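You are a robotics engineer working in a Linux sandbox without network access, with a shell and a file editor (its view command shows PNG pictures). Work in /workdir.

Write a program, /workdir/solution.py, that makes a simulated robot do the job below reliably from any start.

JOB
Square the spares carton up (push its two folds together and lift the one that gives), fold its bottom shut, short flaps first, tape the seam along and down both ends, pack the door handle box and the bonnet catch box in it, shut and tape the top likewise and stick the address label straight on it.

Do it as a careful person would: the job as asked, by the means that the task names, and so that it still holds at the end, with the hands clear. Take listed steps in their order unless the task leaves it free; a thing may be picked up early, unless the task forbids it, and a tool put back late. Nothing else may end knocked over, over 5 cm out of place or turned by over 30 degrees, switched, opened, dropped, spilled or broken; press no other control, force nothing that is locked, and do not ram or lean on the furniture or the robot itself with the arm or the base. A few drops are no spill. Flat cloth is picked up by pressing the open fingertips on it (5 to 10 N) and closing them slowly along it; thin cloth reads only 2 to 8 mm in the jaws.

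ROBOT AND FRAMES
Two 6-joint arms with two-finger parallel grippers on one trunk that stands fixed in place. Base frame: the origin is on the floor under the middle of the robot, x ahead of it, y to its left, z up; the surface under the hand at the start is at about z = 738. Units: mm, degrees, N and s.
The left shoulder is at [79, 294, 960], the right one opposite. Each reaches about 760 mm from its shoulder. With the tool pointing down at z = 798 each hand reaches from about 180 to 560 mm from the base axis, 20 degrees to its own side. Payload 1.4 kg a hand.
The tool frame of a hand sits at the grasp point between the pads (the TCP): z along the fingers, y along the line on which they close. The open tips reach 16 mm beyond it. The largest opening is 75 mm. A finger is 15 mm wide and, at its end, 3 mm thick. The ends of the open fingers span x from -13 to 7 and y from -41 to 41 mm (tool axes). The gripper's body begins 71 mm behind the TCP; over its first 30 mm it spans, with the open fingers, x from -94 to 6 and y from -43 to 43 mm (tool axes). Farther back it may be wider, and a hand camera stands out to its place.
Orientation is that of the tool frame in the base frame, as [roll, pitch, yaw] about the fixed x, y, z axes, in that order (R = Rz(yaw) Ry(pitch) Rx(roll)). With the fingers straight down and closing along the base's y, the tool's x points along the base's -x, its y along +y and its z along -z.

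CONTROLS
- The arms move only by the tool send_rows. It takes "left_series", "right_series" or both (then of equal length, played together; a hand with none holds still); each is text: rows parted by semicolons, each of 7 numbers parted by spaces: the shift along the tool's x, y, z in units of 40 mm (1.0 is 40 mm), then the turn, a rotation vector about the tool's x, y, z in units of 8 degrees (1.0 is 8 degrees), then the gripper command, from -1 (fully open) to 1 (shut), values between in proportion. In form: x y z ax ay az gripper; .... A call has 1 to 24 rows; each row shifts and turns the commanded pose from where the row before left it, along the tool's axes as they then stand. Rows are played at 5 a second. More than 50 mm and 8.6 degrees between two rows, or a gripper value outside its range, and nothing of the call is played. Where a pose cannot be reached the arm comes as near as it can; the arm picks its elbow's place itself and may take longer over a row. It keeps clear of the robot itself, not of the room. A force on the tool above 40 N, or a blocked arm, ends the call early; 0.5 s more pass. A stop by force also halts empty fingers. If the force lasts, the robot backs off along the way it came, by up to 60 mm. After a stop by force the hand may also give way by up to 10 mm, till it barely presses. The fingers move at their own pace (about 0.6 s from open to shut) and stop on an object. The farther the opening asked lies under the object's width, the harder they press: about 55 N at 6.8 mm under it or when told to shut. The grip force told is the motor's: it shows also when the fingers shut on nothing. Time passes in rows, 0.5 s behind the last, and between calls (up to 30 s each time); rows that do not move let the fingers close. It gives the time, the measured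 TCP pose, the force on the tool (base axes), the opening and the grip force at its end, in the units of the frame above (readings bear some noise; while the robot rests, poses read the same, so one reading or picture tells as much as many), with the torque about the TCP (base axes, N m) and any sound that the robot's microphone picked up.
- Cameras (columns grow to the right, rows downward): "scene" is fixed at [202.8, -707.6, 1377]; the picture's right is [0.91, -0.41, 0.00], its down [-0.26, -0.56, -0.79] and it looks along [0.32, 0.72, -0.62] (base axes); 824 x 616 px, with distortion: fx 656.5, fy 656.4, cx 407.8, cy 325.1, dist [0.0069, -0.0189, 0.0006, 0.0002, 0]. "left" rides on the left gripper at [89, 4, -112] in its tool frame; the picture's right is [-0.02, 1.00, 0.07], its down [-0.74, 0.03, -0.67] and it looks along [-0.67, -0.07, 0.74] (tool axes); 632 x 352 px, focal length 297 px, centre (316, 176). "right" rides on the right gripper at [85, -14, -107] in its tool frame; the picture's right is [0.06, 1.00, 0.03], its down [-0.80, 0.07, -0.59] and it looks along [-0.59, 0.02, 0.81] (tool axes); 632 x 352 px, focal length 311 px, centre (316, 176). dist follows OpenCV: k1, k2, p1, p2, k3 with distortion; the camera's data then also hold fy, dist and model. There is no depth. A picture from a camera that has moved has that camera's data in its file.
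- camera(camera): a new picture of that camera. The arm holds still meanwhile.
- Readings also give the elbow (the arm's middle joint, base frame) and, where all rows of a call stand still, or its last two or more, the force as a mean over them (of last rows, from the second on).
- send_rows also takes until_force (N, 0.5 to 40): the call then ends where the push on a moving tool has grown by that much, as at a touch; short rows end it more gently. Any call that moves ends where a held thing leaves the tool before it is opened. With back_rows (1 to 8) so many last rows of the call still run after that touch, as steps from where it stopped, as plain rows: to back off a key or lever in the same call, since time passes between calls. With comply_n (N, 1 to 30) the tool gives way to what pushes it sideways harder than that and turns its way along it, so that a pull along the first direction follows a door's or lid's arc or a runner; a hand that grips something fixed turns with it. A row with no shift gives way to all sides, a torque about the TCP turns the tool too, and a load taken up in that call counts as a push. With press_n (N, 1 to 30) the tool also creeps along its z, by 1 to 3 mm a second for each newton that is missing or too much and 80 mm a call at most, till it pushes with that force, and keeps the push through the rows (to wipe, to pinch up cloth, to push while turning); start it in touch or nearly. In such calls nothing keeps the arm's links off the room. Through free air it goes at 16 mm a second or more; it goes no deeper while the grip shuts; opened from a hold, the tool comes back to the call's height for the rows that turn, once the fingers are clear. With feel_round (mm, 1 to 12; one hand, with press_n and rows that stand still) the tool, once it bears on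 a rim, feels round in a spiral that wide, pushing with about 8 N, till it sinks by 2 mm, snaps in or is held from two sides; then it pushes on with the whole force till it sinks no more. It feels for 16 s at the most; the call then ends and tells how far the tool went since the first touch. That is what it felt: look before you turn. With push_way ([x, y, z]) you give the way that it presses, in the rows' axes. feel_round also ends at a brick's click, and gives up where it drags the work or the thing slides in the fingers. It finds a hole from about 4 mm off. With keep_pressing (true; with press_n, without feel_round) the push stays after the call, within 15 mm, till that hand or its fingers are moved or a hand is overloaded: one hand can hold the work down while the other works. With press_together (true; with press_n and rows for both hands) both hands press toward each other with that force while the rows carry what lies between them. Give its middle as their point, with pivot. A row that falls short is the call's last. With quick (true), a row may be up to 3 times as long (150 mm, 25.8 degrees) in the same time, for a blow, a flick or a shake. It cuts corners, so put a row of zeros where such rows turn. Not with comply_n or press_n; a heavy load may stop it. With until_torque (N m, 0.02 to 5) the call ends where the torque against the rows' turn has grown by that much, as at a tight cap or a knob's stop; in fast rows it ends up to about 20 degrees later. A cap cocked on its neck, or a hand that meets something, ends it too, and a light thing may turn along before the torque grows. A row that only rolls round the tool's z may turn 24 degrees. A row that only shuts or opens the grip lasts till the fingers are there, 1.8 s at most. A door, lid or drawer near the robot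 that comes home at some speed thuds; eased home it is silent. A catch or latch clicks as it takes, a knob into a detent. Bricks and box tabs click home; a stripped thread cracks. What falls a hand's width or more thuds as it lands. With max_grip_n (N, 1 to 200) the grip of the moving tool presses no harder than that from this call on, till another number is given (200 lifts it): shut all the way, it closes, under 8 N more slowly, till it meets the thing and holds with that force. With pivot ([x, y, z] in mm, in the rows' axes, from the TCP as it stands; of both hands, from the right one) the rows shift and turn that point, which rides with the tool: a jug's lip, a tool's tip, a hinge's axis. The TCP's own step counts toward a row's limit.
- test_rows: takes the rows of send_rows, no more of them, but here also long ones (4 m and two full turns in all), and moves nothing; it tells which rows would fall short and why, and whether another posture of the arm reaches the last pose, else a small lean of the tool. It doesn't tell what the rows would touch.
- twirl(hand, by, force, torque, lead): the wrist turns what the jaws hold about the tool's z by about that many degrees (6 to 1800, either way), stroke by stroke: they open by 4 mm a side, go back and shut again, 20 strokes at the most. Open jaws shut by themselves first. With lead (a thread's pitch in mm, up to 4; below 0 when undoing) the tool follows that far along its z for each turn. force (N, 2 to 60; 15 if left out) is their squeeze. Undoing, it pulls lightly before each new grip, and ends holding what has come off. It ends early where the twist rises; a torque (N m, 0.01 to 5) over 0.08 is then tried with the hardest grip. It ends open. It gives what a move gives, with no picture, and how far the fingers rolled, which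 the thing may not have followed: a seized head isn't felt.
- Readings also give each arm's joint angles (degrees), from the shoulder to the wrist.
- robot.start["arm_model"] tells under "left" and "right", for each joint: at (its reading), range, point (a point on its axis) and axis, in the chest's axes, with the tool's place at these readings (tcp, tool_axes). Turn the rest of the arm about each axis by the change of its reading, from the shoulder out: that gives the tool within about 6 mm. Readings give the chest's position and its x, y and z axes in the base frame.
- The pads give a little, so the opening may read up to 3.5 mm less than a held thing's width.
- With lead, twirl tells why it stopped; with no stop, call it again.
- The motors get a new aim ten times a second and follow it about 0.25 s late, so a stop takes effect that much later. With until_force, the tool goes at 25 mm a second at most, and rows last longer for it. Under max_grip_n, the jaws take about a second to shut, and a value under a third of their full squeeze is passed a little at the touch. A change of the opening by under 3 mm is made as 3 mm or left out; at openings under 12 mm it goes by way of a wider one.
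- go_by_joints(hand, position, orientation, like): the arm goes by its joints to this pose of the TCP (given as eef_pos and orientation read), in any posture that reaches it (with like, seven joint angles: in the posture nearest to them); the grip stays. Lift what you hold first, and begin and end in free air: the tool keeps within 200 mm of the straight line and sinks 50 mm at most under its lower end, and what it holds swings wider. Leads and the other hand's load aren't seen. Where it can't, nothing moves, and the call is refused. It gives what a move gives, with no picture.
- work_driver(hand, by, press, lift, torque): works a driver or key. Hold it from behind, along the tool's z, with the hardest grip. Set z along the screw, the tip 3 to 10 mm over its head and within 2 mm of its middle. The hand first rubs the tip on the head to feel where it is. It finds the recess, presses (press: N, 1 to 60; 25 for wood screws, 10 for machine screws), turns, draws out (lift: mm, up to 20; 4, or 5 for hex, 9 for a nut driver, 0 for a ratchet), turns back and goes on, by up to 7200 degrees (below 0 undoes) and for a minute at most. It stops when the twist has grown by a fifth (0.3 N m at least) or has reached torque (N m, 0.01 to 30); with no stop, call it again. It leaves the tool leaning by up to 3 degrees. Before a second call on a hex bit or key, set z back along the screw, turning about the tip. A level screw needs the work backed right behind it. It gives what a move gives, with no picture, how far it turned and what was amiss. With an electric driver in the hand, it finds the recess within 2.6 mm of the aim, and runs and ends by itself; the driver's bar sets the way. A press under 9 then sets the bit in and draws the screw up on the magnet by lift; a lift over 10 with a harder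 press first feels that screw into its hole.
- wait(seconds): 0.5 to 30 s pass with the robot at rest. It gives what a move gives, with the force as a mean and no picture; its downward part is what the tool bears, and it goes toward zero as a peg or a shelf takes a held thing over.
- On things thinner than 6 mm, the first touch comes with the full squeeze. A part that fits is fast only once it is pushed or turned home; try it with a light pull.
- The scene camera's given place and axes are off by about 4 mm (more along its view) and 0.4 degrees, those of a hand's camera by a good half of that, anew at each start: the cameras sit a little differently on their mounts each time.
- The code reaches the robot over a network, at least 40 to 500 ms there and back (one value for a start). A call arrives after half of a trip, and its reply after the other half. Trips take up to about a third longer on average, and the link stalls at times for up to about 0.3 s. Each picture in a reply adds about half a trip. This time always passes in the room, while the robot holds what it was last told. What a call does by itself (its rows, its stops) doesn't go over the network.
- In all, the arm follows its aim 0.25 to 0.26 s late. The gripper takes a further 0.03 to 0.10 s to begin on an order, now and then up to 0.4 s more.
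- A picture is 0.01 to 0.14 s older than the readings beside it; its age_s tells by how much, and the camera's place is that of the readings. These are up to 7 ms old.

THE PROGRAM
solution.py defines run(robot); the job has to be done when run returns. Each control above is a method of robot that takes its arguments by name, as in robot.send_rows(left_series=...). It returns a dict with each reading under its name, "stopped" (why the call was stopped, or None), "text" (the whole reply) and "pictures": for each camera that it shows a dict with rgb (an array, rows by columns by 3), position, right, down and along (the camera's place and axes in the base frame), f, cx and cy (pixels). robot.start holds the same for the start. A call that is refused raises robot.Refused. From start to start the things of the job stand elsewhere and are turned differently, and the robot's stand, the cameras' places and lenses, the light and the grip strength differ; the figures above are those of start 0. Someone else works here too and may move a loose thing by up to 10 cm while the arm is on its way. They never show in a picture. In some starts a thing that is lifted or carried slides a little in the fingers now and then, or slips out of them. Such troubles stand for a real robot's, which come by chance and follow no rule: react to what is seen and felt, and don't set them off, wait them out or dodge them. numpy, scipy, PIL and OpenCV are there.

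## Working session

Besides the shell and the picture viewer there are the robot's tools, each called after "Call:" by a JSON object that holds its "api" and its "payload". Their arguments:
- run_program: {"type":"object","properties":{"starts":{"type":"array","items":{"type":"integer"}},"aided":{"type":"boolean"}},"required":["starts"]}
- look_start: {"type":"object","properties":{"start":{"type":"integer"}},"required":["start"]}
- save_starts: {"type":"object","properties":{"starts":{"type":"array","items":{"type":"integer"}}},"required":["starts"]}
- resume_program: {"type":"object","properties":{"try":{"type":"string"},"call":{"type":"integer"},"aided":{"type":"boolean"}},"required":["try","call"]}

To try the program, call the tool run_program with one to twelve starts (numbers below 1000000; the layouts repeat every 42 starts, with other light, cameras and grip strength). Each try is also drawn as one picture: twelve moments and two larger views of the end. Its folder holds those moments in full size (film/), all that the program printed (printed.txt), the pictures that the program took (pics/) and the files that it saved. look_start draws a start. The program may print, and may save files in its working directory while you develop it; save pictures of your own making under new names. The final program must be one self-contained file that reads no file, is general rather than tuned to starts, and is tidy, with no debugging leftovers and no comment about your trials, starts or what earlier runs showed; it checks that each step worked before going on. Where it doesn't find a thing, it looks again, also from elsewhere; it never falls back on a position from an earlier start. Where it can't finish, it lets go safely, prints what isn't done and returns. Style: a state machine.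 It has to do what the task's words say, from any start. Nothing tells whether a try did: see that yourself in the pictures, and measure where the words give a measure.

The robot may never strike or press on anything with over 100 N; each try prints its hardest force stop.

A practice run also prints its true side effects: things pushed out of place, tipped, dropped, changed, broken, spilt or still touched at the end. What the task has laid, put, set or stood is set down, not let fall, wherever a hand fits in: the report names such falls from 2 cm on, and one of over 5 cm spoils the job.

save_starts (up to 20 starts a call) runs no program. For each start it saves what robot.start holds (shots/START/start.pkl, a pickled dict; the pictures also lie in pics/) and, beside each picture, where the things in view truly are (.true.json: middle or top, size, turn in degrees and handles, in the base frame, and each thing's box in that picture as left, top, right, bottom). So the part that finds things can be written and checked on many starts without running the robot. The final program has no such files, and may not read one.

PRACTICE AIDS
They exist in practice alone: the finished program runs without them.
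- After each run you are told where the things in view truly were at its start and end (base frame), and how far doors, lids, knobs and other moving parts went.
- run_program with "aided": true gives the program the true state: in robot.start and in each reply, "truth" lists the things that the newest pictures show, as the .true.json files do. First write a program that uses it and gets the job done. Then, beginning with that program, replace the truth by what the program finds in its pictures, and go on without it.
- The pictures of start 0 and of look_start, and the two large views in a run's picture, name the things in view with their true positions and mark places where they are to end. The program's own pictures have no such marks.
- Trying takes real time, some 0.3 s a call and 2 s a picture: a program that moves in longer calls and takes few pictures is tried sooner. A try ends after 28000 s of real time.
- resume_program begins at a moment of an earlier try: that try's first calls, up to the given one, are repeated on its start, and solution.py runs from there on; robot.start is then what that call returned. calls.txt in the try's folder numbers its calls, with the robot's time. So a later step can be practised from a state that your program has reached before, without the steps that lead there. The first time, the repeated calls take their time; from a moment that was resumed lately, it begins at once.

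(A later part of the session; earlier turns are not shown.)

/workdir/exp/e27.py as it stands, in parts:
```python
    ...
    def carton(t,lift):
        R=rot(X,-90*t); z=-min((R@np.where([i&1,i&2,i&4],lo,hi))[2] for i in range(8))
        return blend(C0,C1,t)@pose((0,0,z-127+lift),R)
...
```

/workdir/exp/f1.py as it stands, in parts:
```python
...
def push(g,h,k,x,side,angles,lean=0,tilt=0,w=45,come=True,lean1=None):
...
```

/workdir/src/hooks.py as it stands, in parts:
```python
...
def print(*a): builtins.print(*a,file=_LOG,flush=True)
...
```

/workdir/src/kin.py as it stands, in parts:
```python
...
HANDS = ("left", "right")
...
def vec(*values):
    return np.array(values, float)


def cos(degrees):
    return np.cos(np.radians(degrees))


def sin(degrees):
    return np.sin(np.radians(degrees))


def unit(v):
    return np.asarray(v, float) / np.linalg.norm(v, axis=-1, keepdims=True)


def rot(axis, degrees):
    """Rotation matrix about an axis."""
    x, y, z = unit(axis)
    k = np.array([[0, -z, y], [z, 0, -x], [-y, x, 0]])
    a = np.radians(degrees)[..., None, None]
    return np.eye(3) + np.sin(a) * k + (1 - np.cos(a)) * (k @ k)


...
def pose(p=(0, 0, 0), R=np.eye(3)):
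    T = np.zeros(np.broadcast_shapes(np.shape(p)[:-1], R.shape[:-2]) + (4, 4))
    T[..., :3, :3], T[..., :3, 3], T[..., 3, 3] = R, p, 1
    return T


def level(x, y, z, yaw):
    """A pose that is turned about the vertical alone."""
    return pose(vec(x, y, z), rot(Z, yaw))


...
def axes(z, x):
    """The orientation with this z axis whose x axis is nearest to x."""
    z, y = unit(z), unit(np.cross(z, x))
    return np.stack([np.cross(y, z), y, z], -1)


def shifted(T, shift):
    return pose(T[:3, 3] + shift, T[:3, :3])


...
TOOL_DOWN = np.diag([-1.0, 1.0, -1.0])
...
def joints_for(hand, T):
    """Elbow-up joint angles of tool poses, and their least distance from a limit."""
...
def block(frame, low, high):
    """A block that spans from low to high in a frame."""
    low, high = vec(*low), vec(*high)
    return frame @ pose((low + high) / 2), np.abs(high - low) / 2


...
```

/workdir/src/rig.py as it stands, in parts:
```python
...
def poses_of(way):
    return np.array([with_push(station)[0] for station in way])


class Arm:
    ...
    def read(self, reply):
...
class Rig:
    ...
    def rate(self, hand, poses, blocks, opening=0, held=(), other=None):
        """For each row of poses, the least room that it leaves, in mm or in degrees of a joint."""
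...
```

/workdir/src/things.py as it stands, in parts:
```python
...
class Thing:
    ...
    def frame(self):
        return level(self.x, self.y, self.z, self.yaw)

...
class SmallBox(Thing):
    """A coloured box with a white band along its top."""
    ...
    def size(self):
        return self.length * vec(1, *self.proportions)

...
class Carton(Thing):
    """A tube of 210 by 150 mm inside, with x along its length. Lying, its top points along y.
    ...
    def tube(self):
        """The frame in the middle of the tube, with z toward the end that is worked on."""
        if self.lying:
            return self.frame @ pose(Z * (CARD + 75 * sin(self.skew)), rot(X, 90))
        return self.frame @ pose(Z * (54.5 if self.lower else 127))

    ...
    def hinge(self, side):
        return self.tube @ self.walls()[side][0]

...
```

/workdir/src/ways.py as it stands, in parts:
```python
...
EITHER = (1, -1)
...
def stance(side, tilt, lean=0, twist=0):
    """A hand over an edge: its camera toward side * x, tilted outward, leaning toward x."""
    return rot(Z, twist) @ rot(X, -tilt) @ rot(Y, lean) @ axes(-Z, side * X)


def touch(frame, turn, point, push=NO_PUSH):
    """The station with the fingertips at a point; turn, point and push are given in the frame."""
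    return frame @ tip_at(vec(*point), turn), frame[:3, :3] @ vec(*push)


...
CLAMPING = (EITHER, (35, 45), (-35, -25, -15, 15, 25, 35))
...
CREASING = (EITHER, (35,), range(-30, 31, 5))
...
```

```bash
cd /workdir && grep -n "hold(" exp/e2[0-2].py | cut -c1-260; cat >> src/ways.py <<'P'


def box_grip(box, side, pitch):
    """A hand that holds a box across its width, near its top, in the box's frame."""
    return pose(Z * (box.size[2] - 7), rot(Z, 90 - 90 * side) @ rot(Y, -pitch) @ TOOL_DOWN)


def packing_way(carton, box, lane, end, pitch, lean):
    """A box goes down the middle of the carton and then aside, the hand leaning clear of the wall."""
    def at(x, y, z, pitch, lean):
        return carton.frame @ pose((end * x, lane * y, z + box.size[2] + 1), rot(X, lean)
                                   @ rot(Z, 90 - 90 * end) @ rot(Y, -pitch) @ TOOL_DOWN)

    aside = 63 - box.size[1] / 2
    return [at(-10, 0, 212, pitch, lean), at(-10, 0, 150, 0.7 * pitch, 0.7 * lean),
            at(-6, 0, 95, 3 + 0.3 * pitch, 0.3 * lean), at(10, 10, 62, 8, 6 * lane),
            at(12, 0.7 * aside, 33, 6, 13 * lane), at(12, aside, 8, 6, 19 * lane)]


PACKING = (EITHER, (0, 16, 32), (-15, 0, 15, 25))
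ROLLER = vec(141, -50, 29)


def gun_grip(side, pitch):
    """A hand on the gun's handle, in the gun's frame; with side -1 its camera faces the nose."""
    return pose((-58, -17, 31), rot(Y, -pitch) @ TOOL_DOWN @ rot(Z, 90 - 90 * side))


def taping_way(top, grip, path):
    """Stations for the roller: along the seam, height, the handle's slope, and the push."""
    way = []
    for along, up, slope, push_along, push_up in path:
        turn = axes(-Y, X * cos(slope) - Z * sin(slope))
        way.append((top @ pose(vec(along, 0, up) - turn @ ROLLER, turn) @ grip,
                    top[:3, :3] @ vec(push_along, 0, push_up)))
    return way


TAPE_APPROACH = [(170, 30, 90, 0, 0), (145, -50, 92, 0, 0)]
TAPE_UP = [(121, -50, 92, 0, 0), (121, -50, 92, -8, 0), (121, -25, 92, -8, 2), (121, -4, 90, -7, 2),
           (118, 8, 88, -5, -1), (108, 12.5, 85, -4, -6), (95, 12.5, 85, -2, -11),
           (25, 12.5, 85, -2, -12)]
TAPE_ALONG = [(0, 12.5, 75, -2, -12), (-50, 12.5, 55, -2, -12), (-92, 12.5, 38, -2, -12)]
TAPE_DOWN = [(-105, 12.5, 35, -2, -10), (-117, 9, 35, 2, -8), (-121, -3, 35, 7, -2),
             (-121, -55, 35, 8, -2)]
TAPE_CUT = [(-121, -57, 50, 8, -2), (-124, -57, 65, 8, -2), (-129, -57, 78, 8, -2)]
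TAPE_LEAVE = [(-150, -57, 66, 0, 0), (-155, 45, 55, 0, 0)]


def shutting_way(top, lean):
    """The open fingers press both long flaps down near the left end."""
    return [touch(top, rot(Y, -lean) @ TOOL_DOWN, (along, 0, up), -Z * down) for along, up, down in (
        (-65, 85, 0), (-65, 45, 0), (-65, 35, 8), (-65, 15, 14), (-65, 0, 16), (-70, 10, 0),
        (-90, 50, 0))]


def pressing_way(top, point, force, bearing, tilt, roll):
    """Shut fingers come down on a point of the top."""
    turn = stance(1, tilt, twist=bearing) @ rot(Z, roll)
    return [touch(top, turn, (*point, up), -Z * down) for up, down in ((28, 0), (3, 0), (3, force))]


def label_grip(side, pitch, slant):
    """A hand that holds the label by its free end, in a frame there with y along the label."""
    return pose((0, 2, 0), rot(Z, slant) @ rot(X, -pitch) @ axes(Y, side * X))


def peeling_way(feeder, grip):
    at = feeder.frame @ pose(feeder.label_end) @ grip
    back = -unit(at[:3, 2] * (1, 1, 0))
    return ([shifted(at, 45 * back + 15 * Z), shifted(at, 25 * back), at]
            + [shifted(at, up * Z - out * feeder.frame[:3, 1])
               for out, up in ((10, 3), (30, 12), (50, 35), (70, 90))])


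def labelling_way(top, grip, end, lane):
    at = top @ level(-56 * end, 36 * lane, 0, -90 * end) @ pose(R=rot(X, -3)) @ grip
    return [shifted(at, up * Z) for up in (105, 67, 13)] + [shifted(at, 16 * Z - 40 * end * top[:3, 0])]
P
cat > /tmp/m.py <<'P'
exec(open('/workdir/tools/layouts.py').read()); exec(open('/workdir/src/ways.py').read())
class A0(Arm):
    def __init__(s,h): s.hand=h; s.offsets=np.zeros(6)
rig=object.__new__(Rig); rig.arms={h:A0(h) for h in HANDS}; B=[block(np.eye(4),(-500,-1500,0),(1500,1500,738))]
def best(h,make,opts,F,**k):
    P=np.array([poses_of(make(*o)) for o in itertools.product(*opts)]); return rig.rate(h,F[:,None,None]@P,B,**k).max(1)
c=Carton(); c.put(np.eye(4)); c.lying=False; c.skew=90; d=copy.copy(c); d.lower=90; xs=range(460,339,-30); ys=range(10,-201,-30); yaws=(-64,-54,-44,-34,-24)
F=np.array([level(x,y,738,yaw) for yaw in yaws for x in xs for y in ys]); box=SmallBox('','red',128,(.346,.276))
TP=TAPE_APPROACH+TAPE_UP+TAPE_ALONG+TAPE_DOWN+TAPE_CUT[:2]+TAPE_LEAVE
S={'short':[best(h,partial(creasing_way,k.hinge(h),5,False),CREASING,F) for h in HANDS for k in (c,d)],
'over':[best(h,partial(overfolding_way,k.hinge(h)),(EITHER,(3,)),F) for h in HANDS for k in (c,d)],
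'long':[best(h,partial(creasing_way,k.hinge(s),5,False),CREASING,F) for h,s in zip(HANDS,('back','front')) for k in (c,d)],
'tuck':[best('left',partial(tucking_way,k.hinge('back')),((-50,-60,-70),),F) for k in (c,d)]+[best('right',partial(pinning_way,k.hinge('back')),((18,25),),F) for k in (c,d)],
'tape':[best('right',lambda:taping_way(k.tube@pose(54*Z),gun_grip(-1,34),TP),(),F) for k in (c,d)],
'flip':[best(h,partial(turning_way,c,h),CLAMPING,F) for h in HANDS],
'pack':[best('left',partial(packing_way,d,box,l),PACKING,F) for l in EITHER]}
for n,R in S.items():
    R=np.clip(np.min(R,0),0,99).reshape(len(yaws),len(xs),-1); print(n)
    for i,x in enumerate(xs): print(x,'|'.join(''.join('%d'%min(9,v//3) if v else '.' for v in r[i]) for r in R))
P
python3 /tmp/m.py
```

```text
exp/e20.py:21:    g.grip['left']=60; g.swing(left=hold(B,-70,75)[0])
exp/e20.py:23:    g.path(left=[hold(B,-70,35),hold(B,-70,15,8),hold(B,-70,2,15)],step=6); gun(g,'hold',B,'left')
exp/e21.py:15:    g.grip['left']=75; travel(g,h,hold(B,-75,80)[0],room(g)+[full(B)])
exp/e21.py:17:    g.path(left=[hold(B,-75,40),hold(B,-75,20,8),hold(B,-75,6,18)],step=6); gun(g,'hold',B,'left')
exp/e22.py:8:    g.grip['left']=70; travel(g,h,hold(B,-65,80)[0],room(g)+[full(B)])
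exp/e22.py:10:    g.path(left=[hold(B,-65,38),hold(B,-65,22,8),hold(B,-65,7,16)],step=6); gun(g,'hold',B,'left')
short
460 9998642.|000.....|........|........|........
430 99998642|765320..|........|........|........
400 99999753|9875420.|321.....|........|........
370 99999764|9987531.|65320...|........|........
340 99999864|99986421|875420..|210.....|........
over
460 ........|........|........|........|........
430 ........|........|........|........|........
400 0111000.|........|........|........|........
370 22222110|.0000...|........|........|........
340 33333221|11111100|........|........|........
long
460 ........|........|........|77641...|99999950
430 ........|........|321.....|9999973.|99999997
400 ........|........|678741..|99999996|99999999
370 ........|2342....|89999951|99999999|99999999
340 ........|567773..|99999996|99999998|99999999
tuck
460 45677888|45677777|45666666|34555554|02333332
430 56788888|67778887|66777776|56666655|44555443
400 56788888|67888887|77888777|67777665|44444444
370 35788888|46888887|78888777|44444444|........
340 24688887|36888887|24444444|........|........
tape
460 .....575|...21...|........|........|........
430 .....566|...77630|........|........|........
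400 .....456|...66666|012.....|........|........
370 .....245|...33211|........|........|........
340 ......02|........|........|........|........
flip
460 99999999|8888641.|........|........|........
430 99999999|99999997|233320..|........|........
400 99999999|99999998|99999753|........|........
370 99999999|99999998|99999864|66775420|......0.
340 99999999|99999998|88898975|44554431|11111110
pack
460 ........|........|........|0.......|........
430 5.......|60......|71......|71......|6.......
400 860.....|971.....|982.....|980.....|97......
370 997.....|9981....|9980....|997.....|986.....
340 9996....|9997....|9996....|9995....|9984....
```

```bash
cd /workdir && sed -i '/^S=/,$d' /tmp/m.py && cp /tmp/m.py /tmp/m0.py && cat >> /tmp/m.py <<'P'
for k in (c,d):
  for yaw in (-44,-58):
    q,m=joints_for('right',level(385,-65,738,yaw)@poses_of(taping_way(k.tube@pose(54*Z),gun_grip(-1,34),TP))); print(yaw,m.round())
    print('   ',q.min(0).round(),q.max(0).round())
yaws=(-64,-58,-52,-46,-40); F=np.array([level(x,y,738,yaw) for yaw in yaws for x in xs for y in ys])
TP=TAPE_APPROACH[1:]+TAPE_UP+TAPE_ALONG+TAPE_DOWN+TAPE_CUT[:2]
for th in (34,25):
    R=np.clip(np.min([best('right',lambda:taping_way(k.tube@pose(54*Z),gun_grip(-1,th),TP),(),F) for k in (c,d)],0),0,99).reshape(len(yaws),len(xs),-1); print(th)
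    for i,x in enumerate(xs): print(x,'|'.join(''.join('%d'%min(9,v//3) if v else '.' for v in r[i]) for r in R))
P
python3 /tmp/m.py
```

```text
-44 [27. 52. 54. 54. 48. 45. 43. 45. 45. 48. 51. 47. 25. 22. 21. 21. 21. 34. 50. 48. 32.]
    [  2.  -9.  53.  26. -67. -29.] [ 93.  23. 105.  59.  35.   2.]
-58 [ 40.  60.  61.  61.  55.  51.  49.  49.  49.  49.  48.  37.  21.  14.   4.   6.  18.  28.  41.  40. -12.]
    [  0.  -8.  14.  27. -70. -19.] [ 86.  51. 103.  87.  26.  14.]
-44 [49. 53. 55. 55. 55. 57. 59. 62. 62. 65. 61. 47. 25. 22. 21. 21. 21. 34. 50. 48. 36.]
    [  2. -12.  79.   9. -67. -29.] [ 93.  29. 120.  39.  35.   2.]
-58 [57. 59. 57. 57. 62. 65. 65. 65. 65. 63. 65. 37. 21. 18. 18. 18. 18. 28. 41. 40. 30.]
    [  0. -11.  57.  11. -70. -19.] [ 86.  49. 118.  58.  26.  14.]
34
460 ....6777|..177788|.6888889|78999864|1344320.
430 ....5666|..066677|.4777777|88888888|55555564
400 ....3556|...66666|.2666666|33321112|.0......
370 .....355|...35555|..112...|........|........
340 ......02|....000.|........|........|........
25
460 ..677788|07888899|89999999|99999998|99999975
430 ..666677|07777778|88888889|88999997|55555665
400 ..455556|.6666666|56666666|22111111|........
370 ..244455|.3445444|000.....|........|........
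340 ...44433|........|........|........|........
```

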